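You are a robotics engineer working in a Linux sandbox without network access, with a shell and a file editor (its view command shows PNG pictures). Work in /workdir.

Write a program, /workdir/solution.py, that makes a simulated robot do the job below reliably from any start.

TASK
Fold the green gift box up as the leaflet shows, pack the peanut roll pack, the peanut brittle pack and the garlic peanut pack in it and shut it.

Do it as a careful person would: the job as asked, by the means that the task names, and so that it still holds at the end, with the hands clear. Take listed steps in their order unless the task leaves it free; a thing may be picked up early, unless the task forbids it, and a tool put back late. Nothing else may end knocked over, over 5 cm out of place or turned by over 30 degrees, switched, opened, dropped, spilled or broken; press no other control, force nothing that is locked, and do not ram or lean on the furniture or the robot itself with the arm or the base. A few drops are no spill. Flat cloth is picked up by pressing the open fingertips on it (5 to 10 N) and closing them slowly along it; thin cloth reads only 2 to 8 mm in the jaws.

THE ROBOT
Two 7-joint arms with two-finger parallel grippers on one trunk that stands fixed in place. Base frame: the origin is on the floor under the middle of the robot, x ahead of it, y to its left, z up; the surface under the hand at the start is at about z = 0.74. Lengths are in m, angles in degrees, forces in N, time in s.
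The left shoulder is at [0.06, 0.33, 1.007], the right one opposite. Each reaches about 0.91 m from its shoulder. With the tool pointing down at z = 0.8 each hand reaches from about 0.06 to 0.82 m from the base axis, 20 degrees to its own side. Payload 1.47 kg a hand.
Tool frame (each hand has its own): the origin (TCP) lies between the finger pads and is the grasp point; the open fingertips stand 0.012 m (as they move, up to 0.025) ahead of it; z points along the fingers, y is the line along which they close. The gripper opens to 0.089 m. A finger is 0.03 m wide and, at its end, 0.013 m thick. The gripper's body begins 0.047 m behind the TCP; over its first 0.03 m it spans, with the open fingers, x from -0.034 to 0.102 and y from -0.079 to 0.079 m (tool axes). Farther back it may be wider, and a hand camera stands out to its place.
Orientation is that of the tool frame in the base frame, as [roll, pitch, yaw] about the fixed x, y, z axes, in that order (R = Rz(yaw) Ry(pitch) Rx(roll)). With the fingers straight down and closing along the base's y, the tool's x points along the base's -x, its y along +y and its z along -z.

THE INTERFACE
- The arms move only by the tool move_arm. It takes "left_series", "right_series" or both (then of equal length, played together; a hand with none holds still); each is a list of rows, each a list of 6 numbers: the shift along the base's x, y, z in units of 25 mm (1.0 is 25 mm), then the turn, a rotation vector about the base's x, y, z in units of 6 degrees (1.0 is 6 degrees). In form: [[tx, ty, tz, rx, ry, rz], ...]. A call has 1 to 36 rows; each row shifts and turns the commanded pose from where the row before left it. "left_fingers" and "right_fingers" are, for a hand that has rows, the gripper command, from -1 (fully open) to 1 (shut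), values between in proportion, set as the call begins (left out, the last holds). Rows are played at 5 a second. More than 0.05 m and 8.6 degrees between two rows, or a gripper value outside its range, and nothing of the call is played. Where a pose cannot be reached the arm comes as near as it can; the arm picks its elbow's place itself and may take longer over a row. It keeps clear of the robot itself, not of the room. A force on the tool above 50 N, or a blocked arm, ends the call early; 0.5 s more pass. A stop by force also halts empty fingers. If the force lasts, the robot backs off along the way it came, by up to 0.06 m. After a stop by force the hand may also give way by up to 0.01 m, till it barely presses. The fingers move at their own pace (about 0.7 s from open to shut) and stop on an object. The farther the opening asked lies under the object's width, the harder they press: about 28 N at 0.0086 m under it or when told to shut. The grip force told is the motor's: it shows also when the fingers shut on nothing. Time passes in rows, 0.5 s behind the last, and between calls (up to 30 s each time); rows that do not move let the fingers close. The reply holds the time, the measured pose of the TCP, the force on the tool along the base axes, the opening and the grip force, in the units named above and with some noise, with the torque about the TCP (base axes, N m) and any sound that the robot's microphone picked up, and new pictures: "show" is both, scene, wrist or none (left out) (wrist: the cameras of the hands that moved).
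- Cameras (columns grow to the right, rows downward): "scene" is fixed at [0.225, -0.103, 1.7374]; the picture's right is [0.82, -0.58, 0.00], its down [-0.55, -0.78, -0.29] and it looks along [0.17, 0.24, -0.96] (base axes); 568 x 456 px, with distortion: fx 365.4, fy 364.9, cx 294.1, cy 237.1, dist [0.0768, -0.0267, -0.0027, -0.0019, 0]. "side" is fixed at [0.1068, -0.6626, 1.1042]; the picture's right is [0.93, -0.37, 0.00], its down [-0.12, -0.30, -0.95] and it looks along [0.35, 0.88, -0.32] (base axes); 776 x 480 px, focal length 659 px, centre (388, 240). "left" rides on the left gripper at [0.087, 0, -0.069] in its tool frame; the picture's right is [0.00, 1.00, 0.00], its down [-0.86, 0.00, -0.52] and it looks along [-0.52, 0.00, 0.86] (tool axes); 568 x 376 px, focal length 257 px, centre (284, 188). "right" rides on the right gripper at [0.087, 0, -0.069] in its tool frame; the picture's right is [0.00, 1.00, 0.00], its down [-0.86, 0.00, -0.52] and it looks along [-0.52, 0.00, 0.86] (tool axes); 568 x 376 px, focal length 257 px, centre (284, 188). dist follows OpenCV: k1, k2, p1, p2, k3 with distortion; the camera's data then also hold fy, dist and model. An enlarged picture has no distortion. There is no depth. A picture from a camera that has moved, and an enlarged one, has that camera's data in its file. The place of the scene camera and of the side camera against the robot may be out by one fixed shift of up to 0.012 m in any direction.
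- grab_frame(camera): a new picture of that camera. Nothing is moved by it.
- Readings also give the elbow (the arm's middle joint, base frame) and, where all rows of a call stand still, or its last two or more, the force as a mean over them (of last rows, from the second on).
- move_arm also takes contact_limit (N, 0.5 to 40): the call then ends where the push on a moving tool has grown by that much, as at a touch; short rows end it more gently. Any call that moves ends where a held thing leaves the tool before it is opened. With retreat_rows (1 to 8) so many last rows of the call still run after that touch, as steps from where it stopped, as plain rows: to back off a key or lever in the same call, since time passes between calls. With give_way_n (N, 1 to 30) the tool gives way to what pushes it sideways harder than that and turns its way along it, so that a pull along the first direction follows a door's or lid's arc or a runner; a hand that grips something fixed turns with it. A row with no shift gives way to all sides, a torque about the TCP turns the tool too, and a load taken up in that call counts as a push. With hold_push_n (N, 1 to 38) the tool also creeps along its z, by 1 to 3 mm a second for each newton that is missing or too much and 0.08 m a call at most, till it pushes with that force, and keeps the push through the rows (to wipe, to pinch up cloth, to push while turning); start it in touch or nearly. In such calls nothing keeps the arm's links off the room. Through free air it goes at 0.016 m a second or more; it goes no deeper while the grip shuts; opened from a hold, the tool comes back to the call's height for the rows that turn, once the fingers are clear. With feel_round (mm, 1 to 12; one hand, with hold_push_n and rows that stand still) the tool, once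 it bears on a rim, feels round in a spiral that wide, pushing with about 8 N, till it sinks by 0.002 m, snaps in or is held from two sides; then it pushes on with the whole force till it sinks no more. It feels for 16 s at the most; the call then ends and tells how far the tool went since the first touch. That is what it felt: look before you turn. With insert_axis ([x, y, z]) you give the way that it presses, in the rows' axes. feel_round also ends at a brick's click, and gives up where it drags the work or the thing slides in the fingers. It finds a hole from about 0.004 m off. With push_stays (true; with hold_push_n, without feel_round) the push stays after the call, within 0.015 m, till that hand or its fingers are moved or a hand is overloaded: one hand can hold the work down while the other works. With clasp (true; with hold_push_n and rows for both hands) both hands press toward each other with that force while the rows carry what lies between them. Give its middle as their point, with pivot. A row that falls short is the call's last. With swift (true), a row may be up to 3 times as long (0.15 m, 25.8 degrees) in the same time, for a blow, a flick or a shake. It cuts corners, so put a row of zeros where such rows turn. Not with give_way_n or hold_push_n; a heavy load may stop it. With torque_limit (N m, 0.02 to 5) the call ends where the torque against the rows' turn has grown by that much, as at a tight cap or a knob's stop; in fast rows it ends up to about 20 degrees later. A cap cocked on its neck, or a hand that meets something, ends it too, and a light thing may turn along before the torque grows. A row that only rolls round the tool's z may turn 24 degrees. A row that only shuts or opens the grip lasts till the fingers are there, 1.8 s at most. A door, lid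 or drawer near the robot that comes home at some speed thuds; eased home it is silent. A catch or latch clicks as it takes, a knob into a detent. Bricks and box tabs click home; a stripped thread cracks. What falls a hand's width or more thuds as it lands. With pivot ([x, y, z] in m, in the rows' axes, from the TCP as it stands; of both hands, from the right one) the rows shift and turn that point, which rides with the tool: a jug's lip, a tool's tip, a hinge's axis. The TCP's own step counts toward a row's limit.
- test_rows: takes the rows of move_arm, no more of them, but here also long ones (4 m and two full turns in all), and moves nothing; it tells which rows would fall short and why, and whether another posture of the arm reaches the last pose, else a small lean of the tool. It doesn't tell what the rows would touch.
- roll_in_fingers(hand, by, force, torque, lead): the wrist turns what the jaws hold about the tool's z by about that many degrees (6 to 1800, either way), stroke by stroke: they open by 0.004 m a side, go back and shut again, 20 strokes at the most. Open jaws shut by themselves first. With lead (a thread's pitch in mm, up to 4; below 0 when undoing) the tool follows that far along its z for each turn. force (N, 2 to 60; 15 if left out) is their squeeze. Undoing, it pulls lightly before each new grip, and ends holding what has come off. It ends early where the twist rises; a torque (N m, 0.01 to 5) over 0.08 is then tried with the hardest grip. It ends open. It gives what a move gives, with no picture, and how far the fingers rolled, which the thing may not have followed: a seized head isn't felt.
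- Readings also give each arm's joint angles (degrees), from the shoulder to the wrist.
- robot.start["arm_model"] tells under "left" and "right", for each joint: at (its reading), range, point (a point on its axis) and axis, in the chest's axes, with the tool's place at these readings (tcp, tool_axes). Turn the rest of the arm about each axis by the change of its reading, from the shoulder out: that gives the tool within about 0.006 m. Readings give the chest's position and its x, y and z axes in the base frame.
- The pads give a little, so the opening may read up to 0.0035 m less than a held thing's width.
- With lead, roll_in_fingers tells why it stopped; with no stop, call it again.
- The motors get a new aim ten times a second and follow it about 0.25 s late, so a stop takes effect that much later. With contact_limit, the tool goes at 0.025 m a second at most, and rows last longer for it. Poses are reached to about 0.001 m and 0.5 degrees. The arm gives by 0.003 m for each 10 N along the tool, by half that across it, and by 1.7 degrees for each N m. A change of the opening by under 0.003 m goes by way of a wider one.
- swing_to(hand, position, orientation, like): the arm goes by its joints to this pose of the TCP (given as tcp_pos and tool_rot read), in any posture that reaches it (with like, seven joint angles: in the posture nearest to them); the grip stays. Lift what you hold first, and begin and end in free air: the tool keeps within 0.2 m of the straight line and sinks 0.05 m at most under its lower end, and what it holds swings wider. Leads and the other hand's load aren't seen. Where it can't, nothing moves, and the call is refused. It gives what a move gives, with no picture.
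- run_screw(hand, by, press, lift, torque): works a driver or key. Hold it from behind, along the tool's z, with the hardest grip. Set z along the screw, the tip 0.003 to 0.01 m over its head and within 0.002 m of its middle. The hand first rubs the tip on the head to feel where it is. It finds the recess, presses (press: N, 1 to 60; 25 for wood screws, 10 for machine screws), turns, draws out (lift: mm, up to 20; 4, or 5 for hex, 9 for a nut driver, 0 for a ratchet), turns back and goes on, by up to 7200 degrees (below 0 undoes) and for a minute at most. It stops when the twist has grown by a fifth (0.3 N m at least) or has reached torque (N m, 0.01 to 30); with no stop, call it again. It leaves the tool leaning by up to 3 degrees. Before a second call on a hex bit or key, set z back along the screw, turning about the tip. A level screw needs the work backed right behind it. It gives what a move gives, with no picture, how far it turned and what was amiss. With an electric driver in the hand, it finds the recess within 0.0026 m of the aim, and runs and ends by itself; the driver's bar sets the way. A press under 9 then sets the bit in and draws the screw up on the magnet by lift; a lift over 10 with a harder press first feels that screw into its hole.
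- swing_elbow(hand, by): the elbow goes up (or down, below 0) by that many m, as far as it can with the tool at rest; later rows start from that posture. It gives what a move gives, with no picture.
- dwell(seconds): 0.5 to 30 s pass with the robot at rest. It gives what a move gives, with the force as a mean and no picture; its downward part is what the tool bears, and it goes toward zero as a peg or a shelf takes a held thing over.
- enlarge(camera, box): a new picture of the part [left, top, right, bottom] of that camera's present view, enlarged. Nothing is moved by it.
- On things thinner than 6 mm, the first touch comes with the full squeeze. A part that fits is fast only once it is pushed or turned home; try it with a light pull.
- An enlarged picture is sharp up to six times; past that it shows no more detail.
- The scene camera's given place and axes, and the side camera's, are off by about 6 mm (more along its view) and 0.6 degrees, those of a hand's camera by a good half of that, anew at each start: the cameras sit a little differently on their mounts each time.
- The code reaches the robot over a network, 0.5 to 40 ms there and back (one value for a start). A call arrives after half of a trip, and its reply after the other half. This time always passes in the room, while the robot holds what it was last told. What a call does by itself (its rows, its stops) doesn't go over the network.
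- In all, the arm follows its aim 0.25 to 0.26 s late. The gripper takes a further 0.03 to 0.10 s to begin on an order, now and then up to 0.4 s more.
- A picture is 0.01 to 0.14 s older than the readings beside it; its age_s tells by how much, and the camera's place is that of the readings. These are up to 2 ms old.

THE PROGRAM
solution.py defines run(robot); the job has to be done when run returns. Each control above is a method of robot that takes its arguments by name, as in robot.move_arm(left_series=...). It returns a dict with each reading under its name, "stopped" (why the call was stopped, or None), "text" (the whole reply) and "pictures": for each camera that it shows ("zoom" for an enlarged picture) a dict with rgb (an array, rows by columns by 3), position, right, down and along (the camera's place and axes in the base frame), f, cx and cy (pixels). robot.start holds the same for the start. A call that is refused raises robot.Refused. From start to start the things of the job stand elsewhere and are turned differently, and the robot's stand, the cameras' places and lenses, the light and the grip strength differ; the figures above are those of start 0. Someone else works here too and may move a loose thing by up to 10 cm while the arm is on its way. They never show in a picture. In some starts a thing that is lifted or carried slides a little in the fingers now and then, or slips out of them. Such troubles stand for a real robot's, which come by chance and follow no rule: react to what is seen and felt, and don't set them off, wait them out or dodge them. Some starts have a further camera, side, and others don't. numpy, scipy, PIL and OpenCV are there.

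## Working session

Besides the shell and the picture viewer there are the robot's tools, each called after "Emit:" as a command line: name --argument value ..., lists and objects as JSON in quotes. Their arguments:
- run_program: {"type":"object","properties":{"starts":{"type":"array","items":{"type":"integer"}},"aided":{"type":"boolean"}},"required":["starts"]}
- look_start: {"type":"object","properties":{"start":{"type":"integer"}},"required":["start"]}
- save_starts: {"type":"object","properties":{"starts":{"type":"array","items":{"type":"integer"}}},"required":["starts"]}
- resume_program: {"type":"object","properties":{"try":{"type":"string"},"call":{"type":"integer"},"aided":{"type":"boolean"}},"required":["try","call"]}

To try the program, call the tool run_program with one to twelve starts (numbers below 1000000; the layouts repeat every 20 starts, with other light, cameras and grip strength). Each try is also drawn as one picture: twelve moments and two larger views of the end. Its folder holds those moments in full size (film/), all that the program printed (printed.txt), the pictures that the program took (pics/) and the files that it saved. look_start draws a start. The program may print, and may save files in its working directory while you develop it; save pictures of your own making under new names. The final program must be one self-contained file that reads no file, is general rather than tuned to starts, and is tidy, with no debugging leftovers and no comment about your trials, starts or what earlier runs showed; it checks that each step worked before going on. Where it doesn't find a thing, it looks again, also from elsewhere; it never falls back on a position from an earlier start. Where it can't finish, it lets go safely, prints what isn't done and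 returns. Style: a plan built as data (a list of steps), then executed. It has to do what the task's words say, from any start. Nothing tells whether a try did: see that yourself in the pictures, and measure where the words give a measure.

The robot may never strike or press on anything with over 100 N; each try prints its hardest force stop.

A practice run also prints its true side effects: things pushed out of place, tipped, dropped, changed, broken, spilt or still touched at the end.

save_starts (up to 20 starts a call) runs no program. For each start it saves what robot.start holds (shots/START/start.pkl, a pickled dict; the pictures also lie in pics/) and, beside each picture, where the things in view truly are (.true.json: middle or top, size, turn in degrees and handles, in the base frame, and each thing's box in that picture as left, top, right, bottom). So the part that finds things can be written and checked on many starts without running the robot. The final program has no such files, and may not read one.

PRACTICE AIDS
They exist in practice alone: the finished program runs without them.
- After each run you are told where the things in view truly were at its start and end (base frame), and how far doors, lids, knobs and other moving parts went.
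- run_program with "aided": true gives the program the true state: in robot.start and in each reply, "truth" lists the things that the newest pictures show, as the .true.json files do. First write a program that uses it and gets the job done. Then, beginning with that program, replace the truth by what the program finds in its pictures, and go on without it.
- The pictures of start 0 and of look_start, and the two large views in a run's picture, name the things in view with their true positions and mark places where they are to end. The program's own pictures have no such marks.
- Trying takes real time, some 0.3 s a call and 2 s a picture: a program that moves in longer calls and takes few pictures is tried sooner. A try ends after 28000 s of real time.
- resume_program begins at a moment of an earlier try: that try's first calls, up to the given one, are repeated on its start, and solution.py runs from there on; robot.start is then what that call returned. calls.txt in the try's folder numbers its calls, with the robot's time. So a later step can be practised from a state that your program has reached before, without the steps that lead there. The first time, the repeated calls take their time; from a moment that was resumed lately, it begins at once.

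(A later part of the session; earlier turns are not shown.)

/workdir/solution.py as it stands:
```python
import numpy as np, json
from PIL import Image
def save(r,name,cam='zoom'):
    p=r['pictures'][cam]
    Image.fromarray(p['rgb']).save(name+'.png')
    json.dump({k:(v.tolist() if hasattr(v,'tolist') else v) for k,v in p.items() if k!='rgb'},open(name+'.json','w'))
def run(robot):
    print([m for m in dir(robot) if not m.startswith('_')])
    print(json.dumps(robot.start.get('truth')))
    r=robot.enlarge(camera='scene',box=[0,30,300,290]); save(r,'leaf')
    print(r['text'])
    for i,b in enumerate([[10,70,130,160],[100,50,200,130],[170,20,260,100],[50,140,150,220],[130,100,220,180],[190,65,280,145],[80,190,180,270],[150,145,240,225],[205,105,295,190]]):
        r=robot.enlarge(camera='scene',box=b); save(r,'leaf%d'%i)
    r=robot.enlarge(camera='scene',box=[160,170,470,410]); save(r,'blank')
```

View /workdir/v/sides.png

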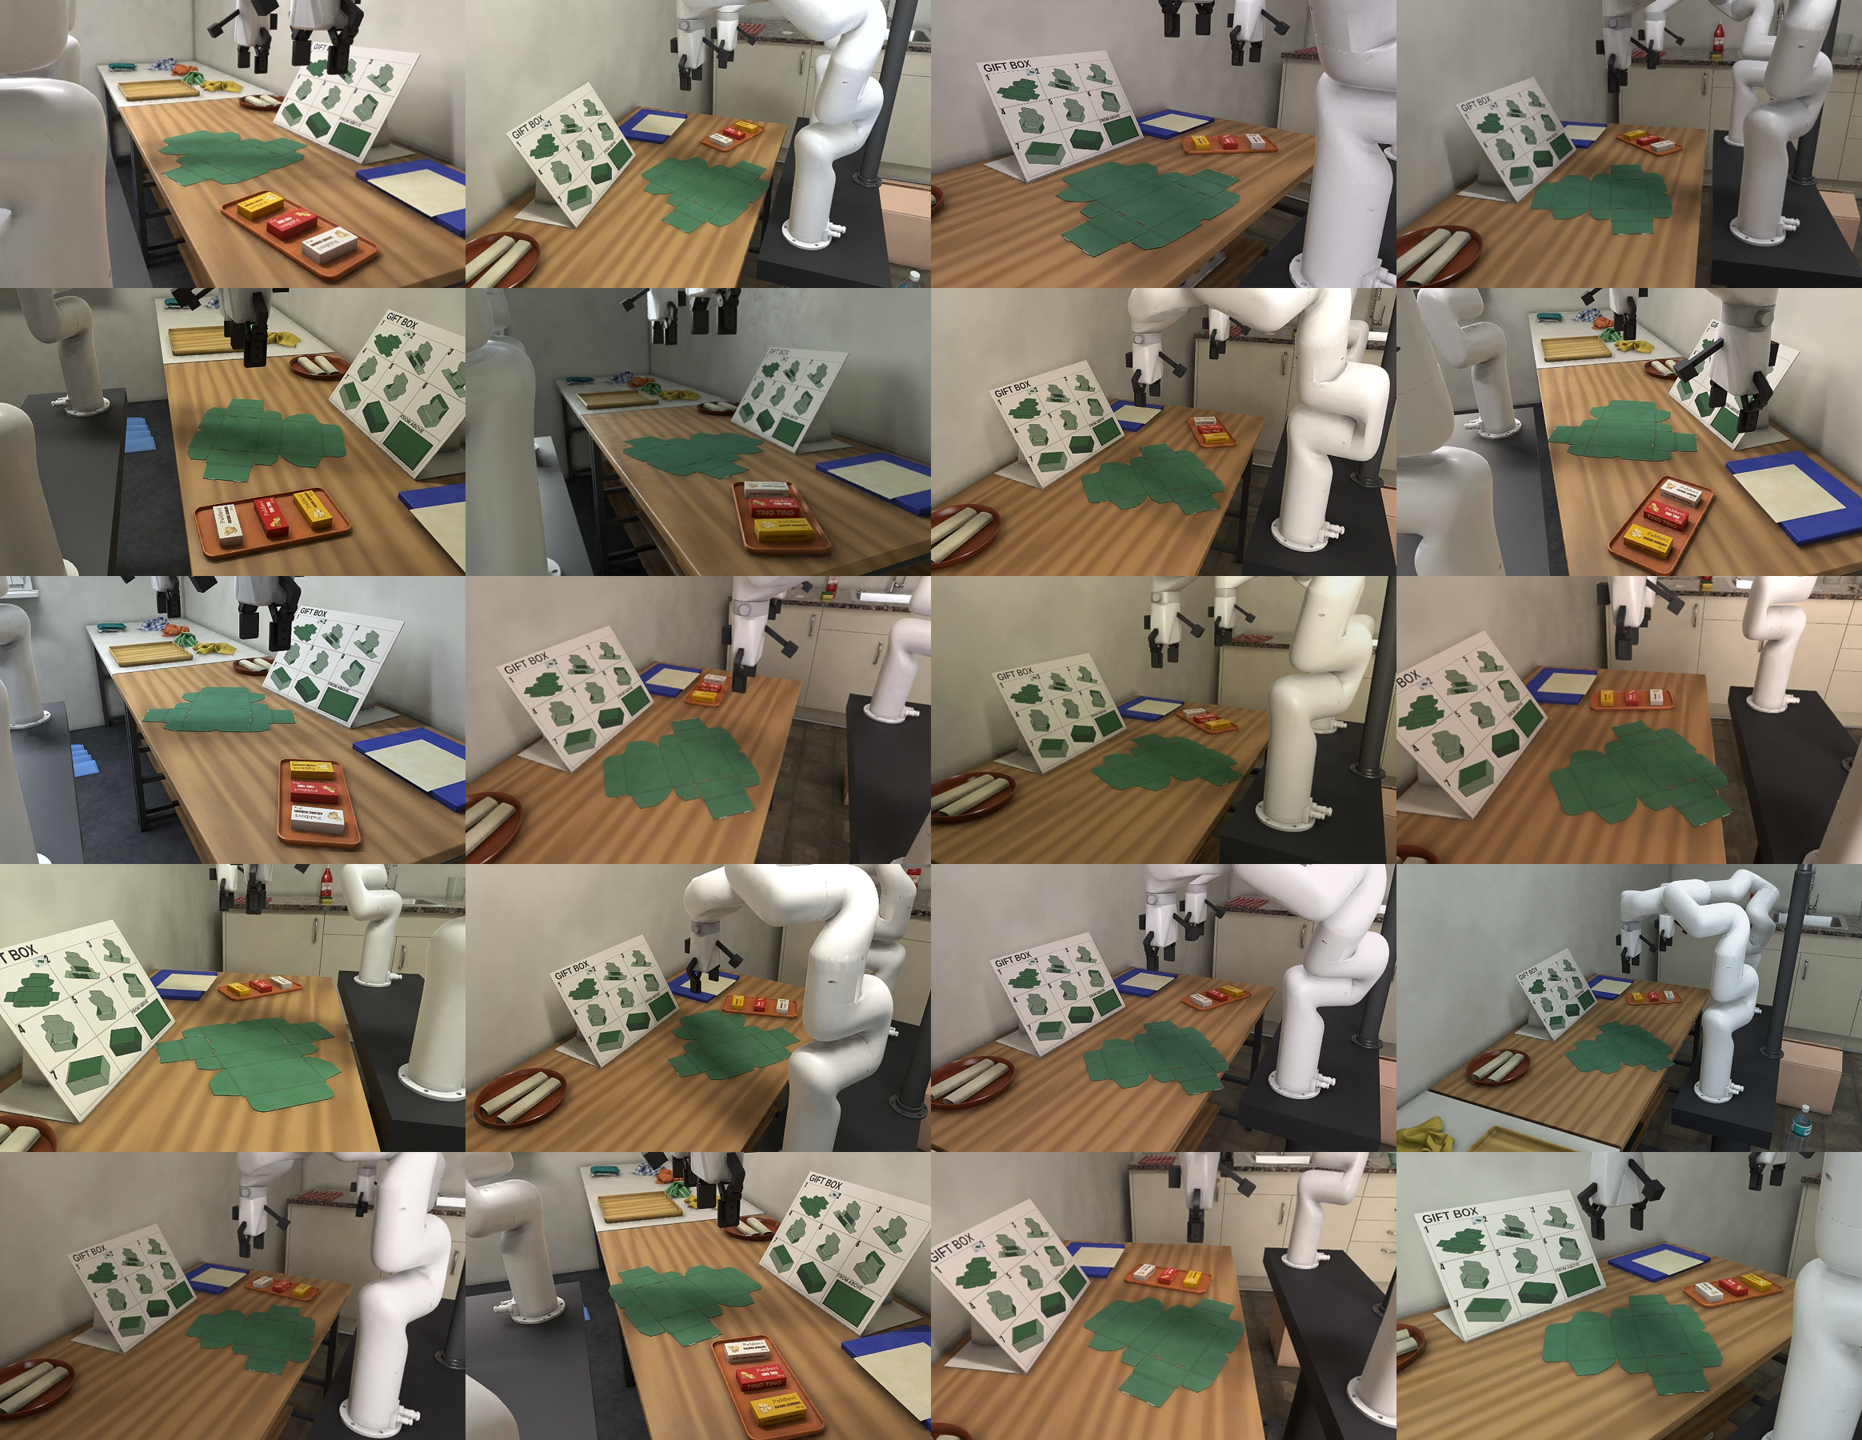

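```bash
cd /workdir; pip list 2>/dev/null | head -40; mkdir -p dev; cat > dev/lib0.py <<'E'
import json, time
import numpy as np
from PIL import Image
from scipy.spatial.transform import Rotation as Rot
np.set_printoptions(precision=4,suppress=True,linewidth=200)
def rz(a): return Rot.from_euler('z',a,degrees=True).as_matrix()
def ry(a): return Rot.from_euler('y',a,degrees=True).as_matrix()
def rx(a): return Rot.from_euler('x',a,degrees=True).as_matrix()
DOWN=np.diag([-1.,1,-1])
V=lambda *a: np.array(a,float)
class Rig:
    def __init__(s,robot):
        s.r=robot; s.last=robot.start; s.cmd={}; s.T={}; s.n=0
        for h in ('left','right'): s.cmd[h]=s.pose(h)
        s.note(robot.start)
    def note(s,r):
        for t in r.get('truth') or []: s.T[t['name'].replace('green gift box ','')]=t
    def pose(s,h):
        return np.array(s.last[h+'_tcp_pos']),Rot.from_euler('xyz',s.last[h+'_tool_rot'],degrees=True).as_matrix()
    def F(s,h): return np.array(s.last[h+'_ft_force'])
    def rows(s,h,way,n):
        p,R=s.cmd[h]; out=[]
        for (q,Q),k in zip(way,n):
            w=Rot.from_matrix(Q@R.T).as_rotvec(degrees=True)
            out+=[list(np.r_[(q-p)/k/0.025,w/k/6])]*k
            p,R=q,Q
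        return out
    def go(s,left=None,right=None,v=0.03,w=7.5,lf=None,rf=None,**kw):
        W={h:(x if isinstance(x,list) else [x]) for h,x in (('left',left),('right',right)) if x is not None}
        m=max(len(x) for x in W.values())
        n=[1]*m
        for h in W:
            W[h]=W[h]+[W[h][-1]]*(m-len(W[h]))
            p,R=s.cmd[h]
            for i,(q,Q) in enumerate(W[h]):
                n[i]=max(n[i],int(np.ceil(np.linalg.norm(q-p)/v-1e-6)),int(np.ceil(np.degrees(Rot.from_matrix(Q@R.T).magnitude())/w-1e-6)))
                p,R=q,Q
        rows={h:s.rows(h,W[h],n) for h in W}
        N=sum(n)
        for a in range(0,N,36):
            k=dict(kw)
            for h in W: k[h+'_series']=[[float(x) for x in r] for r in rows[h][a:a+36]]
            if lf is not None: k['left_fingers']=lf
            if rf is not None: k['right_fingers']=rf
            s.last=s.r.move_arm(**k); s.note(s.last)
            if s.last['stopped']:
                for h in W: s.cmd[h]=s.pose(h)
                return s.last['stopped']
        for h in W: s.cmd[h]=W[h][-1]
        if 'hold_push_n' in kw:
            for h in W: s.cmd[h]=s.pose(h)
    def grip(s,h,g):
        s.last=s.r.move_arm(**{h+'_series':[[0]*6],h+'_fingers':g})
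    def snap(s,cam,name,box=None):
        r=s.r.enlarge(camera=cam,box=box) if box is not None else s.r.grab_frame(camera=cam)
        p=r['pictures']['zoom' if box is not None else cam]; s.note(r)
        Image.fromarray(p['rgb']).save('%s.png'%name)
        json.dump({k:(v.tolist() if hasattr(v,'tolist') else v) for k,v in p.items() if k!='rgb'},open(name+'.json','w'))
        return p
    def zoom(s,cam,name,P,half):
        c=s.r.start['pictures'][cam] if cam in s.r.start.get('pictures',{}) else s.cams[cam]
        d=np.array(P)-c['position']; z=d@c['along']
        u=c['cx']+c['f']*(d@c['right'])/z; v=c['cy']+c['f']*(d@c['down'])/z; k=c['f']*half/z
        H,Wd=c['rgb'].shape[:2]
        return s.snap(cam,name,[int(max(0,u-k*Wd/H)),int(max(0,v-k)),int(min(Wd,u+k*Wd/H)),int(min(H,v+k))])
    def angles(s):
        return {k:t['now'] for k,t in s.T.items() if 'now' in t and abs(t['now'])>0.3}
    def say(s,tag,h):
        print(tag,h,'cmd',s.cmd[h][0],'pos',s.pose(h)[0],'F',s.F(h),'w',s.last[h+'_gripper_width'],s.last['stopped'],'t',s.last['clock'])
E
cat > dev/e1.py <<'E'
def run(robot):
    g=Rig(robot)
    # right camera looks at the left fingers
    g.go(left=(V(0.45,0.12,0.95),DOWN),right=(V(0.45,-0.15,0.95),DOWN))
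    g.zoom('side','f_open',V(0.45,0.12,0.99),0.09)
    g.go(left=(V(0.45,0.12,0.95),rz(-70)@DOWN))
    g.zoom('side','f_open2',V(0.45,0.12,0.99),0.09)
    g.zoom('side','f_open3',V(0.45,0.12,1.05),0.2)
    g.grip('left',1)
    g.zoom('side','f_shut2',V(0.45,0.12,0.99),0.09)
    g.go(left=(V(0.45,0.12,0.95),rz(15)@DOWN))
    g.zoom('side','f_shut3',V(0.45,0.12,0.99),0.09)
    g.zoom('side','f_shut4',V(0.45,0.12,1.05),0.2)
    g.snap('left','leftcam')
    P=V(0.40,-0.06,0.78)
    g.go(right=(V(0.45,-0.35,1.0),DOWN))
    g.go(left=[(V(0.40,-0.03,0.9),DOWN),(V(0.40,-0.03,0.78),DOWN)])
    for gr in (1,0.75,0.5,0,-0.5,-1):
        g.grip('left',gr)
        g.go(left=(V(0.40,-0.03,0.74),DOWN),contact_limit=2,v=0.002)
        g.say('touch %s'%gr,'left')
        if gr==1: print(g.last['text'])
        g.go(left=(V(0.40,-0.03,0.775),DOWN)); g.say('up','left')
E
cat dev/lib0.py dev/e1.py > solution.py
```

```text
(no output)
```

Emit:
run_program --starts '[7]' --aided true

```text
start 7: the program ran to its end; ended at 39 s after 31 calls; force stops 0; side effects: none; picture: runs/003_start7/film.png
truly, at the start (base frame, m): green gift box middle [0.406, 0.18, 0.741], turned -23.0 degrees; peanut roll pack middle [0.347, -0.233, 0.754], turned -42.0 degrees; green gift box inside top [0.407, 0.183, 0.742], turned -23.0 degrees; peanut brittle pack middle [0.405, -0.175, 0.754], turned -45.0 degrees; garlic peanut pack middle [0.462, -0.116, 0.754], turned -48.0 degrees; snack tray middle [0.405, -0.175, 0.746], turned -44.0 degrees; green gift box back wall middle [0.437, 0.255, 0.741], turned to -0.0 degrees (shut 90.0, open 0.0); large pastry sheet middle [0.694, -0.17, 0.756]; green gift box front wall middle [0.374, 0.104, 0.741], turned to 0.0 degrees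 (shut 90.0, open 0.0); green gift box right outer wall middle [0.518, 0.133, 0.741], turned to -0.0 degrees (shut 90.0, open 0.0); green gift box right back ear middle [0.542, 0.21, 0.741], turned to 0.0 degrees (shut 90.0, open 0.0); green gift box left outer wall middle [0.293, 0.226, 0.741], turned to -0.0 degrees (shut 90.0, open 0.0); green gift box left back ear middle [0.331, 0.298, 0.741], turned to 0.0 degrees (shut 90.0, open 0.0); green gift box lid middle [0.468, 0.33, 0.741], turned to -0.0 degrees (shut 90.0, open 0.0); green gift box right wall top middle [0.547, 0.121, 0.741], turned to 0.0 degrees (shut 90.0, open 0.0); green gift box right front ear middle [0.48, 0.062, 0.741], turned to -0.0 degrees (shut 90.0, open 0.0)
truly, at the end (base frame, m): green gift box middle [0.406, 0.18, 0.741], turned -23.0 degrees; peanut roll pack middle [0.347, -0.233, 0.754], turned -42.0 degrees; green gift box inside top [0.407, 0.183, 0.742], turned -23.0 degrees; peanut brittle pack middle [0.405, -0.175, 0.754], turned -45.0 degrees; garlic peanut pack middle [0.462, -0.116, 0.754], turned -48.0 degrees; green gift box right front ear middle [0.48, 0.062, 0.741], turned to -0.0 degrees (shut 90.0, open 0.0); green gift box front wall middle [0.374, 0.104, 0.741], turned to 0.0 degrees (shut 90.0, open 0.0); snack tray middle [0.405, -0.175, 0.746], turned -44.0 degrees; green gift box right outer wall middle [0.518, 0.133, 0.741], turned to -0.0 degrees (shut 90.0, open 0.0); green gift box right wall top middle [0.547, 0.121, 0.741], turned to 0.0 degrees (shut 90.0, open 0.0); green gift box left front ear middle [0.269, 0.149, 0.741], turned to -0.0 degrees (shut 90.0, open 0.0); green gift box right inner wall middle [0.575, 0.109, 0.741], turned to 0.0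 degrees (shut 90.0, open 0.0); green gift box left outer wall middle [0.293, 0.226, 0.741], turned to -0.0 degrees (shut 90.0, open 0.0); green gift box right back ear middle [0.542, 0.21, 0.741], turned to 0.0 degrees (shut 90.0, open 0.0); green gift box back wall middle [0.437, 0.255, 0.741], turned to -0.0 degrees (shut 90.0, open 0.0); green gift box left wall top middle [0.265, 0.238, 0.741], turned to 0.0 degrees (shut 90.0, open 0.0)
truly, parts that move: green gift box back wall turns from 90 (shut) to 0 (open) degrees: -0 at the start, -0 to -0 on the way, -0 at the end; green gift box front wall turns from 90 (shut) to 0 (open) degrees: 0 at the start, 0 to 0 on the way, 0 at the end; green gift box right outer wall turns from 90 (shut) to 0 (open) degrees: -0 at the start, -0 to -0 on the way, -0 at the end; green gift box right back ear turns from 90 (shut) to 0 (open) degrees: 0 at the start, 0 to 0 on the way, 0 at the end; green gift box left outer wall turns from 90 (shut) to 0 (open) degrees: -0 at the start, -0 to -0 on the way, -0 at the end; green gift box left back ear turns from 90 (shut) to 0 (open) degrees: 0 at the start, 0 to 0 on the way, 0 at the end; green gift box lid turns from 90 (shut) to 0 (open) degrees: -0 at the start, -0 to -0 on the way, -0 at the end; green gift box right wall top turns from 90 (shut) to 0 (open) degrees: 0 at the start, 0 to 0 on the way, 0 at the end

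right_torque: [0.01, -0.04, 0.0]
right_gripper_width: 0.0887
right_finger_force: 0.2
right_joint angles: [60.3, -29.9, -53.1, 127.2, -24.6, 73.4, -161.4]
right_elbow: [0.0397, -0.4541, 1.2804]
left joints allow a turn about the tool's z of: [80.0, -270.0]
chest position: [0.0001, -0.0, 1.0071]
chest axes: [[1.0, 0.0, 0.0], [0.0, 1.0, 0.0], [0.0, 0.0, 1.0]]
stopped in row 10 (left hand): the force on the tool changed by as much as was asked; the commanded pose now lies on the row's line, as far along as the tool got
up left cmd [ 0.4   -0.03   0.775] pos [ 0.3997 -0.0296  0.7748] F [0.1 0.1 0.2] w 0.0002 None t 21.1
touch 0.75 left cmd [ 0.3994 -0.0299  0.7652] pos [ 0.3994 -0.0299  0.7652] F [-0.3  0.1  0.6] w 0.0109 stopped in row 7 (left hand): the force on the tool changed by as much as was asked; the commanded pose now lies on the row's line, as far along as the tool got t 24.0
up left cmd [ 0.4   -0.03   0.775] pos [ 0.4    -0.0307  0.7746] F [-0.6  0.4 -0.9] w 0.0109 None t 24.7
touch 0.5 left cmd [ 0.3999 -0.0306  0.7652] pos [ 0.3999 -0.0306  0.7652] F [-0.4 -0.4  0.6] w 0.0222 stopped in row 7 (left hand): the force on the tool changed by as much as was asked; the commanded pose now lies on the row's line, as far along as the tool got t 27.6
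up left cmd [ 0.4   -0.03   0.775] pos [ 0.4009 -0.0294  0.7738] F [-0.4  0.6 -0.4] w 0.0222 None t 28.4
touch 0 left cmd [ 0.4005 -0.0299  0.764 ] pos [ 0.4005 -0.0299  0.764 ] F [ 0.1 -0.3  0.6] w 0.0447 stopped in row 8 (left hand): the force on the tool changed by as much as was asked; the commanded pose now lies on the row's line, as far along as the tool got t 31.4
up left cmd [ 0.4   -0.03   0.775] pos [ 0.3995 -0.0288  0.7739] F [-0.6 -0.2 -0.3] w 0.0447 None t 32.1
touch -0.5 left cmd [ 0.3995 -0.0301  0.7712] pos [ 0.3995 -0.0301  0.7712] F [-0.3  0.4  0.7] w 0.0668 stopped in row 4 (left hand): the force on the tool changed by as much as was asked; the commanded pose now lies on the row's line, as far along as the tool got t 34.3
up left cmd [ 0.4   -0.03   0.775] pos [ 0.4002 -0.0291  0.7748] F [0.8 0.4 0.8] w 0.0668 None t 35.0
touch -1 left cmd [ 0.4006 -0.0296  0.7639] pos [ 0.4006 -0.0296  0.7639] F [ 0.  -0.7  0. ] w 0.0885 stopped in row 8 (left hand): the force on the tool changed by as much as was asked; the commanded pose now lies on the row's line, as far along as the tool got t 38.0
up left cmd [ 0.4   -0.03   0.775] pos [ 0.3993 -0.0294  0.7749] F [-0.1 -0.2  0.3] w 0.0885 None t 38.9
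```

```bash
cd /workdir; cat > dev/mont.py <<'E'
import sys,glob
from PIL import Image, ImageDraw
# mont.py out cols width files...
out,cols,w=sys.argv[1],int(sys.argv[2]),int(sys.argv[3]); fs=sys.argv[4:]
ims=[Image.open(f).convert('RGB') for f in fs]
ims=[i.resize((w,int(i.size[1]*w/i.size[0]))) for i in ims]
h=max(i.size[1] for i in ims)
W=Image.new('RGB',(w*cols,h*((len(ims)+cols-1)//cols)))
for k,(i,f) in enumerate(zip(ims,fs)):
    d=ImageDraw.Draw(i); t=f.split('/')[-1][:-4]; d.rectangle([0,0,7*len(t),12],fill='black'); d.text((2,0),t,fill='yellow'); W.paste(i,((k%cols)*w,(k//cols)*h))
W.save(out)
E
r=runs/003_start7; head -c 700 $r/printed.txt; python3 dev/mont.py v/m.png 3 600 $r/f_*.png
```

```text
touch 1 left cmd [ 0.4005 -0.0296  0.7644] pos [ 0.4005 -0.0296  0.7644] F [ 0.  -0.8 -0.3] w 0.0002 stopped in row 10 (left hand): the force on the tool changed by as much as was asked; the commanded pose now lies on the row's line, as far along as the tool got t 20.4
clock: 20.4
left_tcp_pos: [0.4005, -0.0296, 0.7644]
left_tool_rot: [-179.9, 0.0, 179.9]
left_ft_force: [0.0, -0.8, -0.3]
left_torque: [-0.03, 0.0, 0.01]
left_gripper_width: 0.0002
left_finger_force: 23.0
left_joint angles: [160.7, -63.2, -104.7, 117.1, -70.9, 65.9, -89.9]
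left_elbow: [0.331, 0.3684, 1.1266]
right_tcp_pos: [0.4499, -0.3494, 0.9996]
right_tool_rot: [-180.0, 0.0, 180.0]
right_ft_force: [0.0, 0.6, 0.1]
right_torqu
```

View /workdir/v/m.png

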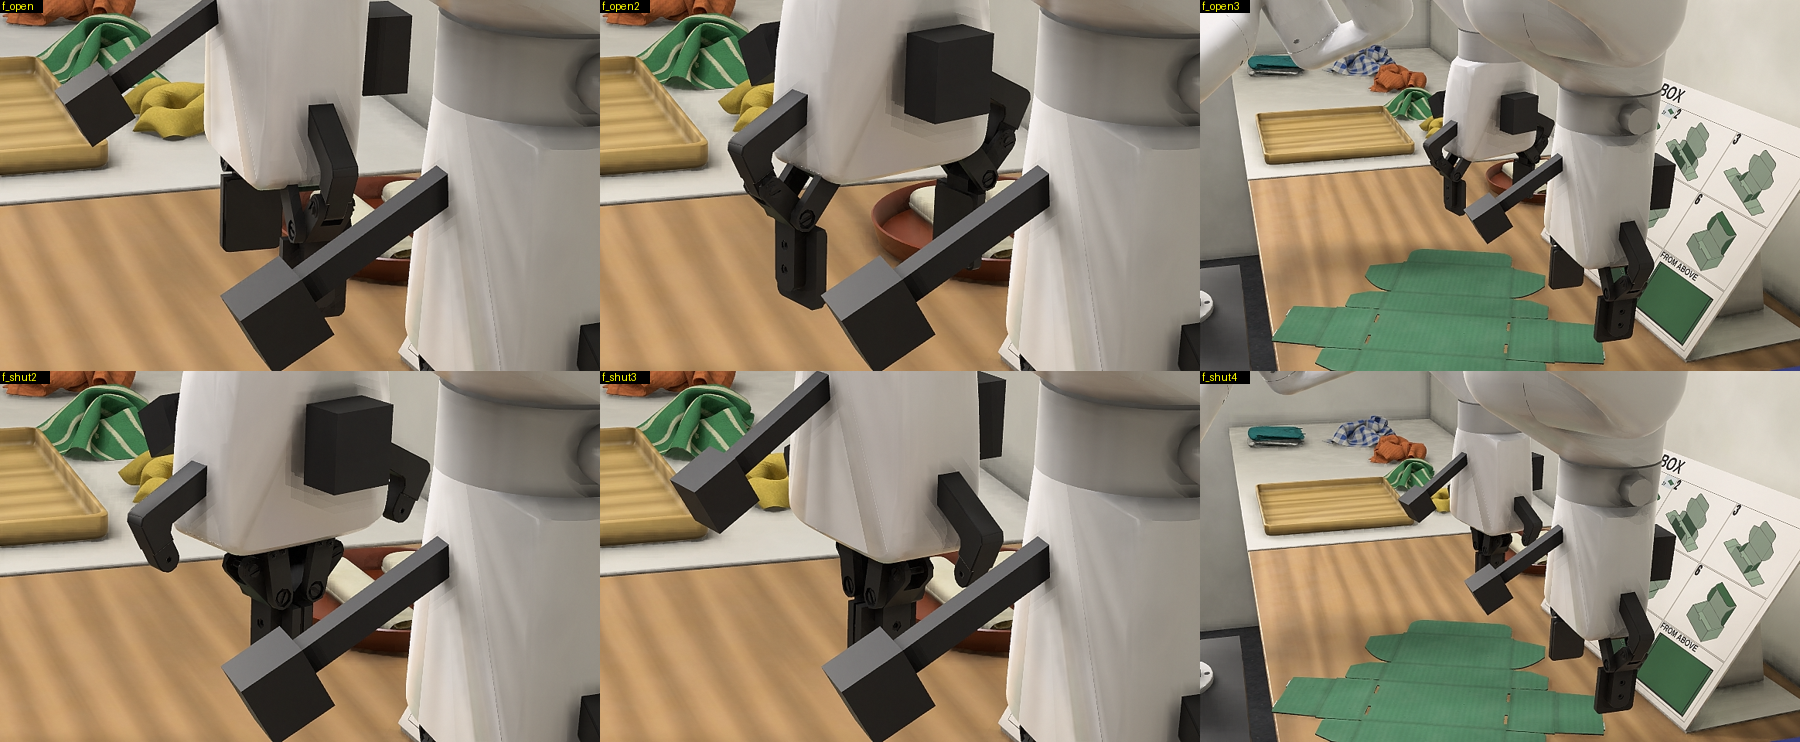

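```bash
cd /workdir; cat >> dev/lib0.py <<'E'
PIV={'back wall':(0,.0535),'front wall':(0,-.0535),'left outer wall':(-.0933,0),'right outer wall':(.0933,0)}
FLAT={'left back ear':(-.091,.0823),'right back ear':(.091,.0823),'left front ear':(-.091,-.0823),'right front ear':(.091,-.0823),'lid':(0,.1104),'left wall top':(-.1503,0),'right wall top':(.1503,0),'tuck flap':(0,.215)}
def boxpose(g):
    A=[(0,0)];B=[g.T['green gift box']['centre'][:2]]
    for k,p in PIV.items():
        if k in g.T: A.append(p);B.append(g.T[k]['pivot'][:2])
    for k,p in FLAT.items():
        if k in g.T and abs(g.T[k]['pivot'][2]-0.741)<0.0005: A.append(p);B.append(g.T[k]['pivot'][:2])
    A=np.array(A);B=np.array(B);a=A-A.mean(0);b=B-B.mean(0)
    yaw=np.degrees(np.arctan2((a[:,0]*b[:,1]-a[:,1]*b[:,0]).sum(),(a*b).sum()))
    R=rz(yaw); c=B.mean(0)-R[:2,:2]@A.mean(0)
    return np.r_[c,0.74],yaw
def tip(w):
    # fingertip ahead of the TCP for an opening w
    y=w/2-0.0065
    return 0.0245-(0.0547-np.sqrt(0.0547**2-(y*0.93)**2)) if y>0 else 0.0245
def gw(w): return float(np.clip(1-2*w/0.0889,-1,1))
E
cat > dev/e2.py <<'E'
def run(robot):
    g=Rig(robot)
    c,yaw=boxpose(g); print(c,yaw)
    def look(name,half=0.2):
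        g.T={}; g.zoom('side',name,c+V(0,0,0.04),half); print(name,g.angles(),*boxpose(g))
    g.go(right=(V(0.25,-0.55,1.05),DOWN))
    g.go(left=(c+V(0,0,0.2),rz(yaw+90)@DOWN))
    g.zoom('side','f1',c+V(0,0,0.22),0.05)
    g.go(left=(c+V(0,0,0.2),rz(yaw+180)@DOWN))
    g.zoom('side','f2',c+V(0,0,0.22),0.07)
    g.go(left=(c+V(0,0,0.2),rz(yaw+90)@DOWN))
    R=rz(yaw+90)@DOWN
    for w in (0.02,0.04,0.055,0.07,0.08,0.089):
        g.go(left=(c+V(0,0,0.033),R),lf=gw(w)); g.grip('left',gw(w))
        g.go(left=(c+V(0,0,0.0),R),contact_limit=3,v=0.002); g.say('touch %.3f tip %.4f'%(w,tip(w)),'left')
    p=g.cmd['left'][0]
    g.go(left=(p-V(0,0,0.002),R)); g.say('press','left')
    g.go(left=(p-V(0,0,0.002),R)); g.say('press','left')
    g.go(left=(p+V(0.0,0.03,-0.002),DOWN),v=0.005,w=2); g.say('drag','left')
    g.go(left=(p+V(0.0,0.03,0.1),DOWN))
    look('a_drag'); c,yaw=boxpose(g)
    B=rz(yaw)
    # one handed fold of the front wall
    R=rz(yaw+180)@DOWN   # tool y along -box y
    w=0.070
    g.go(left=(c+B@V(0.03,-0.05-w/2,0.1),R),lf=gw(w))
    g.go(left=(c+B@V(0.03,-0.05-w/2,0.03),R),lf=gw(w))
    g.go(left=(c+B@V(0.03,-0.05-w/2,0.0),R),contact_limit=3,v=0.002); g.say('touch','left')
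    p=g.cmd['left'][0]
    g.go(left=(p-V(0,0,0.001),R)); g.say('press','left')
    look('b0',0.1)
    for w2 in (0.066,0.062,0.058):
        g.grip('left',gw(w2)); g.say('close','left'); print(g.last['left_finger_force'])
    look('b1',0.1)
    piv=c+B@V(0.03,-0.05,0.002)
    p,R=g.cmd['left']
    for a in (3,6,10,15,20):
        Q=B@rx(-a)@B.T
        g.go(left=(piv+Q@(p-piv),Q@R),w=2); g.say('tilt %d'%a,'left'); look('b2_%02d'%a,0.1)
E
cat dev/lib0.py dev/e2.py > solution.py
```

```text
(no output)
```

Emit:
run_program --starts '[5]' --aided true

```text
start 5: the program ran to its end; ended at 57 s after 48 calls; force stops 0; side effects: gb is still touched; picture: runs/004_start5/film.png
truly, at the start (base frame, m): green gift box middle [0.468, 0.118, 0.741], turned -73.0 degrees; peanut roll pack middle [0.457, -0.369, 0.754], turned -22.0 degrees; green gift box inside top [0.472, 0.119, 0.742], turned -73.0 degrees; peanut brittle pack middle [0.491, -0.294, 0.754], turned -25.0 degrees; garlic peanut pack middle [0.524, -0.219, 0.754], turned -28.0 degrees; green gift box front wall middle [0.39, 0.095, 0.741], turned to 0.0 degrees (shut 90.0, open 0.0); green gift box left outer wall middle [0.433, 0.235, 0.741], turned to -0.0 degrees (shut 90.0, open 0.0); green gift box back wall middle [0.547, 0.141, 0.741], turned to -0.0 degrees (shut 90.0, open 0.0); green gift box left front ear middle [0.358, 0.205, 0.741], turned to -0.0 degrees (shut 90.0, open 0.0); green gift box left wall top middle [0.424, 0.265, 0.741], turned to 0.0 degrees (shut 90.0, open 0.0); green gift box left back ear middle [0.512, 0.251, 0.741], turned to 0.0 degrees (shut 90.0, open 0.0); green gift box right outer wall middle [0.503, 0.001, 0.741], turned to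 -0.0 degrees (shut 90.0, open 0.0); green gift box right front ear middle [0.423, -0.014, 0.741], turned to -0.0 degrees (shut 90.0, open 0.0); green gift box left inner wall middle [0.416, 0.294, 0.741], turned to 0.0 degrees (shut 90.0, open 0.0); snack tray middle [0.491, -0.294, 0.746], turned -24.0 degrees; green gift box right back ear middle [0.577, 0.031, 0.741], turned to 0.0 degrees (shut 90.0, open 0.0)
truly, at the end (base frame, m): green gift box middle [0.466, 0.129, 0.741], turned -77.0 degrees; peanut roll pack middle [0.457, -0.369, 0.754], turned -22.0 degrees; green gift box inside top [0.47, 0.13, 0.742], turned -77.0 degrees; peanut brittle pack middle [0.491, -0.294, 0.754], turned -25.0 degrees; garlic peanut pack middle [0.524, -0.219, 0.754], turned -28.0 degrees; green gift box front wall middle [0.386, 0.111, 0.741], turned to 0.1 degrees (shut 90.0, open 0.0); green gift box right front ear middle [0.413, 0.0, 0.741], turned to 0.0 degrees (shut 90.0, open 0.0); green gift box right outer wall middle [0.493, 0.01, 0.741], turned to 0.0 degrees (shut 90.0, open 0.0); green gift box right wall top middle [0.5, -0.02, 0.741], turned to -0.0 degrees (shut 90.0, open 0.0); green gift box left front ear middle [0.362, 0.223, 0.741], turned to 0.0 degrees (shut 90.0, open 0.0); green gift box back wall middle [0.546, 0.147, 0.741], turned to -0.0 degrees (shut 90.0, open 0.0); green gift box left outer wall middle [0.439, 0.248, 0.741], turned to 0.0 degrees (shut 90.0, open 0.0); green gift box right inner wall middle [0.507, -0.049, 0.741], turned to -0.0 degrees (shut 90.0, open 0.0); green gift box right back ear middle [0.57, 0.036, 0.741], turned to 0.1 degrees (shut 90.0, open 0.0); green gift box left wall top middle [0.432, 0.278, 0.741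], turned to 0.0 degrees (shut 90.0, open 0.0); green gift box left back ear middle [0.519, 0.259, 0.741], turned to 0.1 degrees (shut 90.0, open 0.0)
truly, parts that move: green gift box front wall turns from 90 (shut) to 0 (open) degrees: 0 at the start, 0 to 0.1 on the way, 0.1 at the end; green gift box left outer wall turns from 90 (shut) to 0 (open) degrees: -0 at the start, -0 to 0.1 on the way, 0 at the end; green gift box back wall turns from 90 (shut) to 0 (open) degrees: -0 at the start, -0 to -0 on the way, -0 at the end; green gift box left front ear turns from 90 (shut) to 0 (open) degrees: -0 at the start, -0 to -0 on the way, 0 at the end; green gift box left wall top turns from 90 (shut) to 0 (open) degrees: 0 at the start, 0 to 0 on the way, 0 at the end; green gift box left back ear turns from 90 (shut) to 0 (open) degrees: 0 at the start, 0 to 0.1 on the way, 0.1 at the end; green gift box right outer wall turns from 90 (shut) to 0 (open) degrees: -0 at the start, -0 to 0.1 on the way, 0 at the end; green gift box right front ear turns from 90 (shut) to 0 (open) degrees: -0 at the start, -0 to -0 on the way, 0 at the end
along as the tool got t 26.0
touch 0.080 tip 0.0148 left cmd [0.4679 0.1183 0.7578] pos [0.4679 0.1183 0.7578] F [ 0.4 -0.2  2.2] w 0.0795 stopped in row 10 (left hand): the force on the tool changed by as much as was asked; the commanded pose now lies on the row's line, as far along as the tool got t 29.9
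touch 0.089 tip 0.0116 left cmd [0.4687 0.1175 0.7542] pos [0.4687 0.1175 0.7542] F [0.5 0.2 1.2] w 0.0891 stopped in row 12 (left hand): the force on the tool changed by as much as was asked; the commanded pose now lies on the row's line, as far along as the tool got t 34.9
press left cmd [0.4687 0.1175 0.7522] pos [0.4686 0.1176 0.754 ] F [-1.2 -0.3  4.2] w 0.0891 None t 35.6
press left cmd [0.4687 0.1175 0.7522] pos [0.4686 0.1176 0.754 ] F [0.6 0.  3.8] w 0.0891 None t 36.3
drag left cmd [0.4687 0.1475 0.7522] pos [0.4681 0.1467 0.7539] F [ 0.6 -1.5  5.3] w 0.0889 None t 38.6
a_drag {} [0.4686 0.13   0.74  ] -77.19762370725874
touch left cmd [0.3911 0.0818 0.7605] pos [0.3911 0.0818 0.7605] F [-0.3  0.8  0.9] w 0.0696 stopped in row 7 (left hand): the force on the tool changed by as much as was asked; the commanded pose now lies on the row's line, as far along as the tool got t 46.6
press left cmd [0.3911 0.0818 0.7595] pos [0.3916 0.0817 0.7605] F [-0.3 -2.   2.2] w 0.0696 None t 47.4
b0 {} [0.469 0.13  0.74 ] -77.12460407160339
close left cmd [0.3911 0.0818 0.7595] pos [0.3922 0.0824 0.7611] F [1.6 0.  4.4] w 0.0666 None t 48.5
0.9
close left cmd [0.3911 0.0818 0.7595] pos [0.3934 0.0825 0.762 ] F [1.1 0.8 5.2] w 0.0624 None t 49.5
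2.3
close left cmd [0.3911 0.0818 0.7595] pos [0.3933 0.0821 0.7627] F [1.9 1.  6.9] w 0.0595 None t 50.4
2.6
b1 {} [0.4673 0.1298 0.74  ] -77.16108202753873
tilt 3 left cmd [0.392  0.082  0.7614] pos [0.3935 0.0823 0.7643] F [0.2 0.7 6.9] w 0.0588 None t 51.6
b2_03 {} [0.4665 0.1294 0.74  ] -77.26410853165882
tilt 6 left cmd [0.3931 0.0822 0.7632] pos [0.3941 0.0822 0.7659] F [0.9 1.1 6.9] w 0.0588 None t 52.9
b2_06 {} [0.4663 0.1292 0.74  ] -77.27409735311284
tilt 10 left cmd [0.3946 0.0826 0.7655] pos [0.3961 0.0827 0.7682] F [1.2 1.  6. ] w 0.0588 None t 54.1
b2_10 {} [0.4663 0.1292 0.74  ] -77.27409735311284
tilt 15 left cmd [0.3967 0.0831 0.7683] pos [0.3988 0.083  0.771 ] F [2.3 1.2 6.6] w 0.0588 None t 55.5
b2_15 {} [0.4662 0.1292 0.74  ] -77.22642985427255
tilt 20 left cmd [0.3991 0.0836 0.7708] pos [0.4007 0.0836 0.7738] F [ 0.7 -0.1  5.9] w 0.0588 None t 57.0
b2_20 {} [0.4661 0.1292 0.74  ] -77.18586064743322
```

```bash
cd /workdir; r=runs/004_start5; head -n 4 $r/printed.txt | cut -c1-130; python3 dev/mont.py v/m.png 3 600 $r/f1.png $r/f2.png $r/b0.png $r/b1.png $r/b2_06.png $r/b2_20.png
```

```text
[0.4679 0.1181 0.74  ] -73.45508201344923
touch 0.020 tip 0.0244 left cmd [0.468 0.119 0.767] pos [0.468 0.119 0.767] F [-0.5 -0.1  0.3] w 0.0197 stopped in row 5 (left han
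touch 0.040 tip 0.0230 left cmd [0.468  0.1174 0.766 ] pos [0.468  0.1174 0.766 ] F [-0.5 -0.2  0.5] w 0.0395 stopped in row 6 (le
touch 0.055 tip 0.0209 left cmd [0.4675 0.1181 0.7641] pos [0.4675 0.1181 0.7641] F [-0.2  0.  -0.5] w 0.0551 stopped in row 7 (le
```

View /workdir/v/m.png

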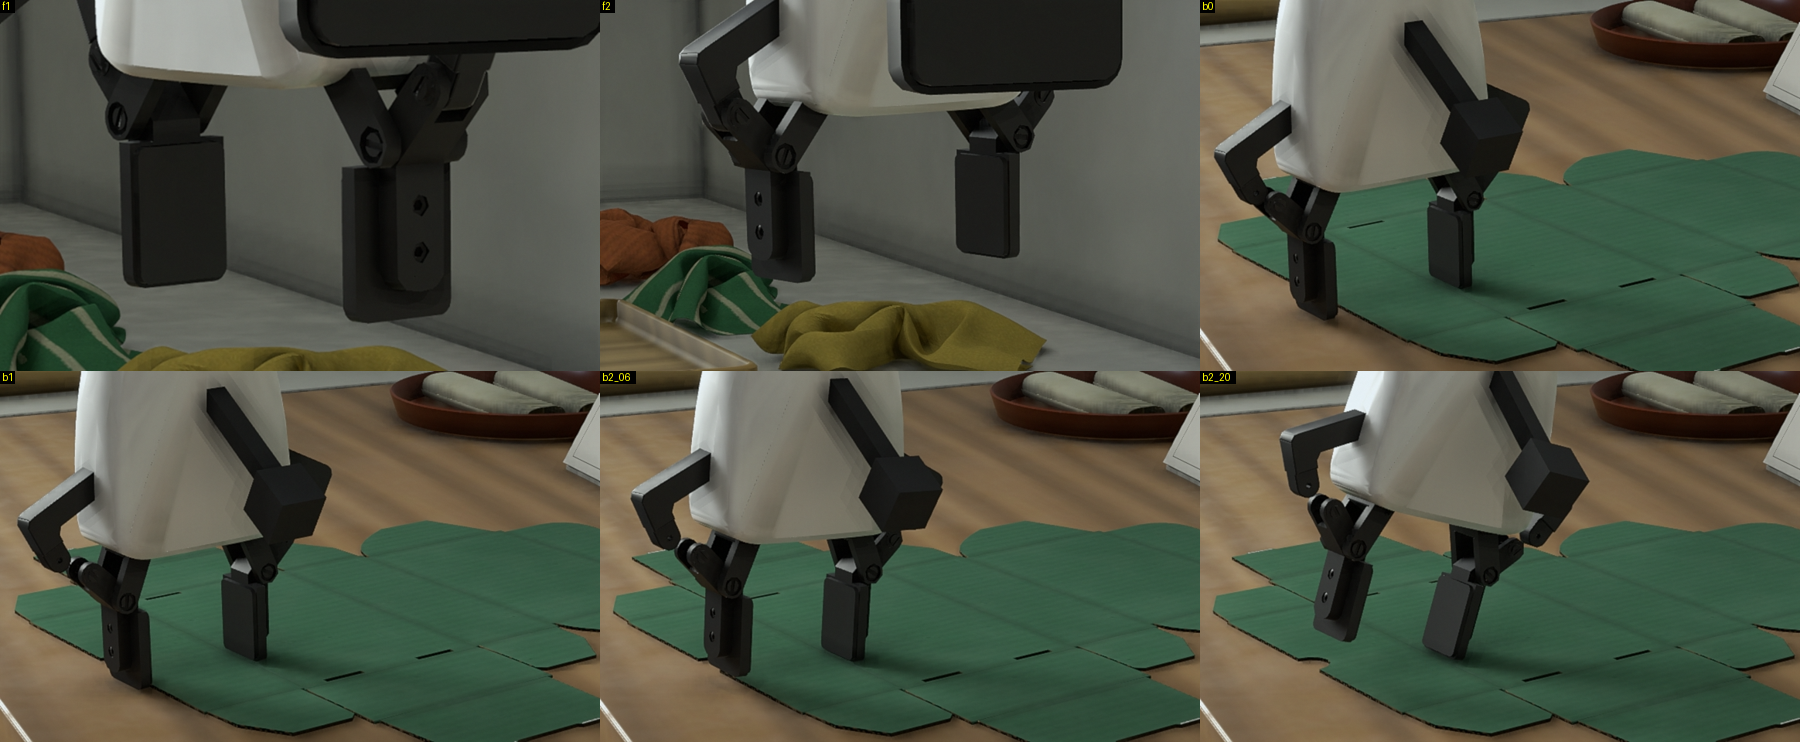

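```bash
cd /workdir; python3 - <<'E'
s=open('dev/lib0.py').read()
s=s.replace("s.last['stopped'],'t',s.last['clock'])","(s.last['stopped'] or '')[:60].replace('the force on the tool changed','touch'))")
s=s[:s.index('def tip(w)')]+'''def tip(w):
    return float(np.interp(w,[0,0.011,0.022,0.040,0.055,0.070,0.080,0.089],[0.0248,0.0252,0.0251,0.024,0.0221,0.0187,0.0158,0.0122]))
def gw(w): return float(np.clip(1-2*w/0.0889,-1,1))
'''
open('dev/lib0.py','w').write(s)
E
cat > dev/e3.py <<'E'
def run(robot):
    g=Rig(robot)
    c,yaw=boxpose(g); print(c,yaw)
    def look(name,half=0.2):
        g.T={}; g.zoom('side',name,c+V(0,0,0.04),half); print('  >',name,g.angles(),*boxpose(g))
    g.go(right=(V(0.25,-0.55,1.05),DOWN))
    sg=1
    for name,w,R,d in (('open10',0.089,DOWN,0.005),('shut10',0,DOWN,0.005),('shut3',0,DOWN,0.0015),('pad',0.089,rx(4)@DOWN,0.003),('padtilt',0.03,rx(15)@DOWN,0.003),('corner',0.089,ry(15)@DOWN,0.003)):
        g.go(left=(c+V(0,0,0.045),R),lf=gw(w)); g.grip('left',gw(w))
        g.go(left=(c+V(0,0,0.0),R),contact_limit=3,v=0.003)
        p=g.cmd['left'][0]-V(0,0,d)
        g.go(left=(p,R)); g.say(name,'left')
        for k in (1,2):
            g.go(left=(p+V(0,0.015*k*sg,0),R),v=0.005); g.say('  drag','left')
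        g.go(left=(p+V(0,0.03*sg,0.03),R))
        c0=c; look('d_'+name); c,yaw=boxpose(g); print('  moved',c-c0); sg=-sg
    B=rz(yaw)
    w=0.068
    R=B@rx(2.5)@rz(180)@DOWN
    piv=c+B@V(0.035,-0.047,0.002)
    def at(R,w,P): return (P-R@V(0,-w/2,tip(w)),R)   # pad edge of the inner finger at P
    g.go(left=at(R,w,piv+V(0,0,0.1)),lf=gw(w))
    g.go(left=at(R,w,piv+V(0,0,0.01)),lf=gw(w))
    g.go(left=at(R,w,piv-V(0,0,0.01)),contact_limit=3,v=0.002); g.say('touch','left'); print(at(R,w,piv)[0])
    g.go(left=at(R,w,piv-V(0,0,0.001))); g.say('press','left')
    look('b0',0.1)
    for w2 in (0.064,0.060):
        g.go(left=at(R,w2,piv-V(0,0,0.001)),lf=gw(w2)); g.say('close','left'); print(g.last['left_finger_force'])
    look('b1',0.1)
    for a in (0,3,6,10,15,20):
        R=B@rx(-a)@rz(180)@DOWN
        g.go(left=at(R,w2,piv-V(0,0,0.001)),w=2); g.say('tilt %d'%a,'left'); look('b2_%02d'%a,0.1)
E
cat dev/lib0.py dev/e3.py > solution.py
```

```text
(no output)
```

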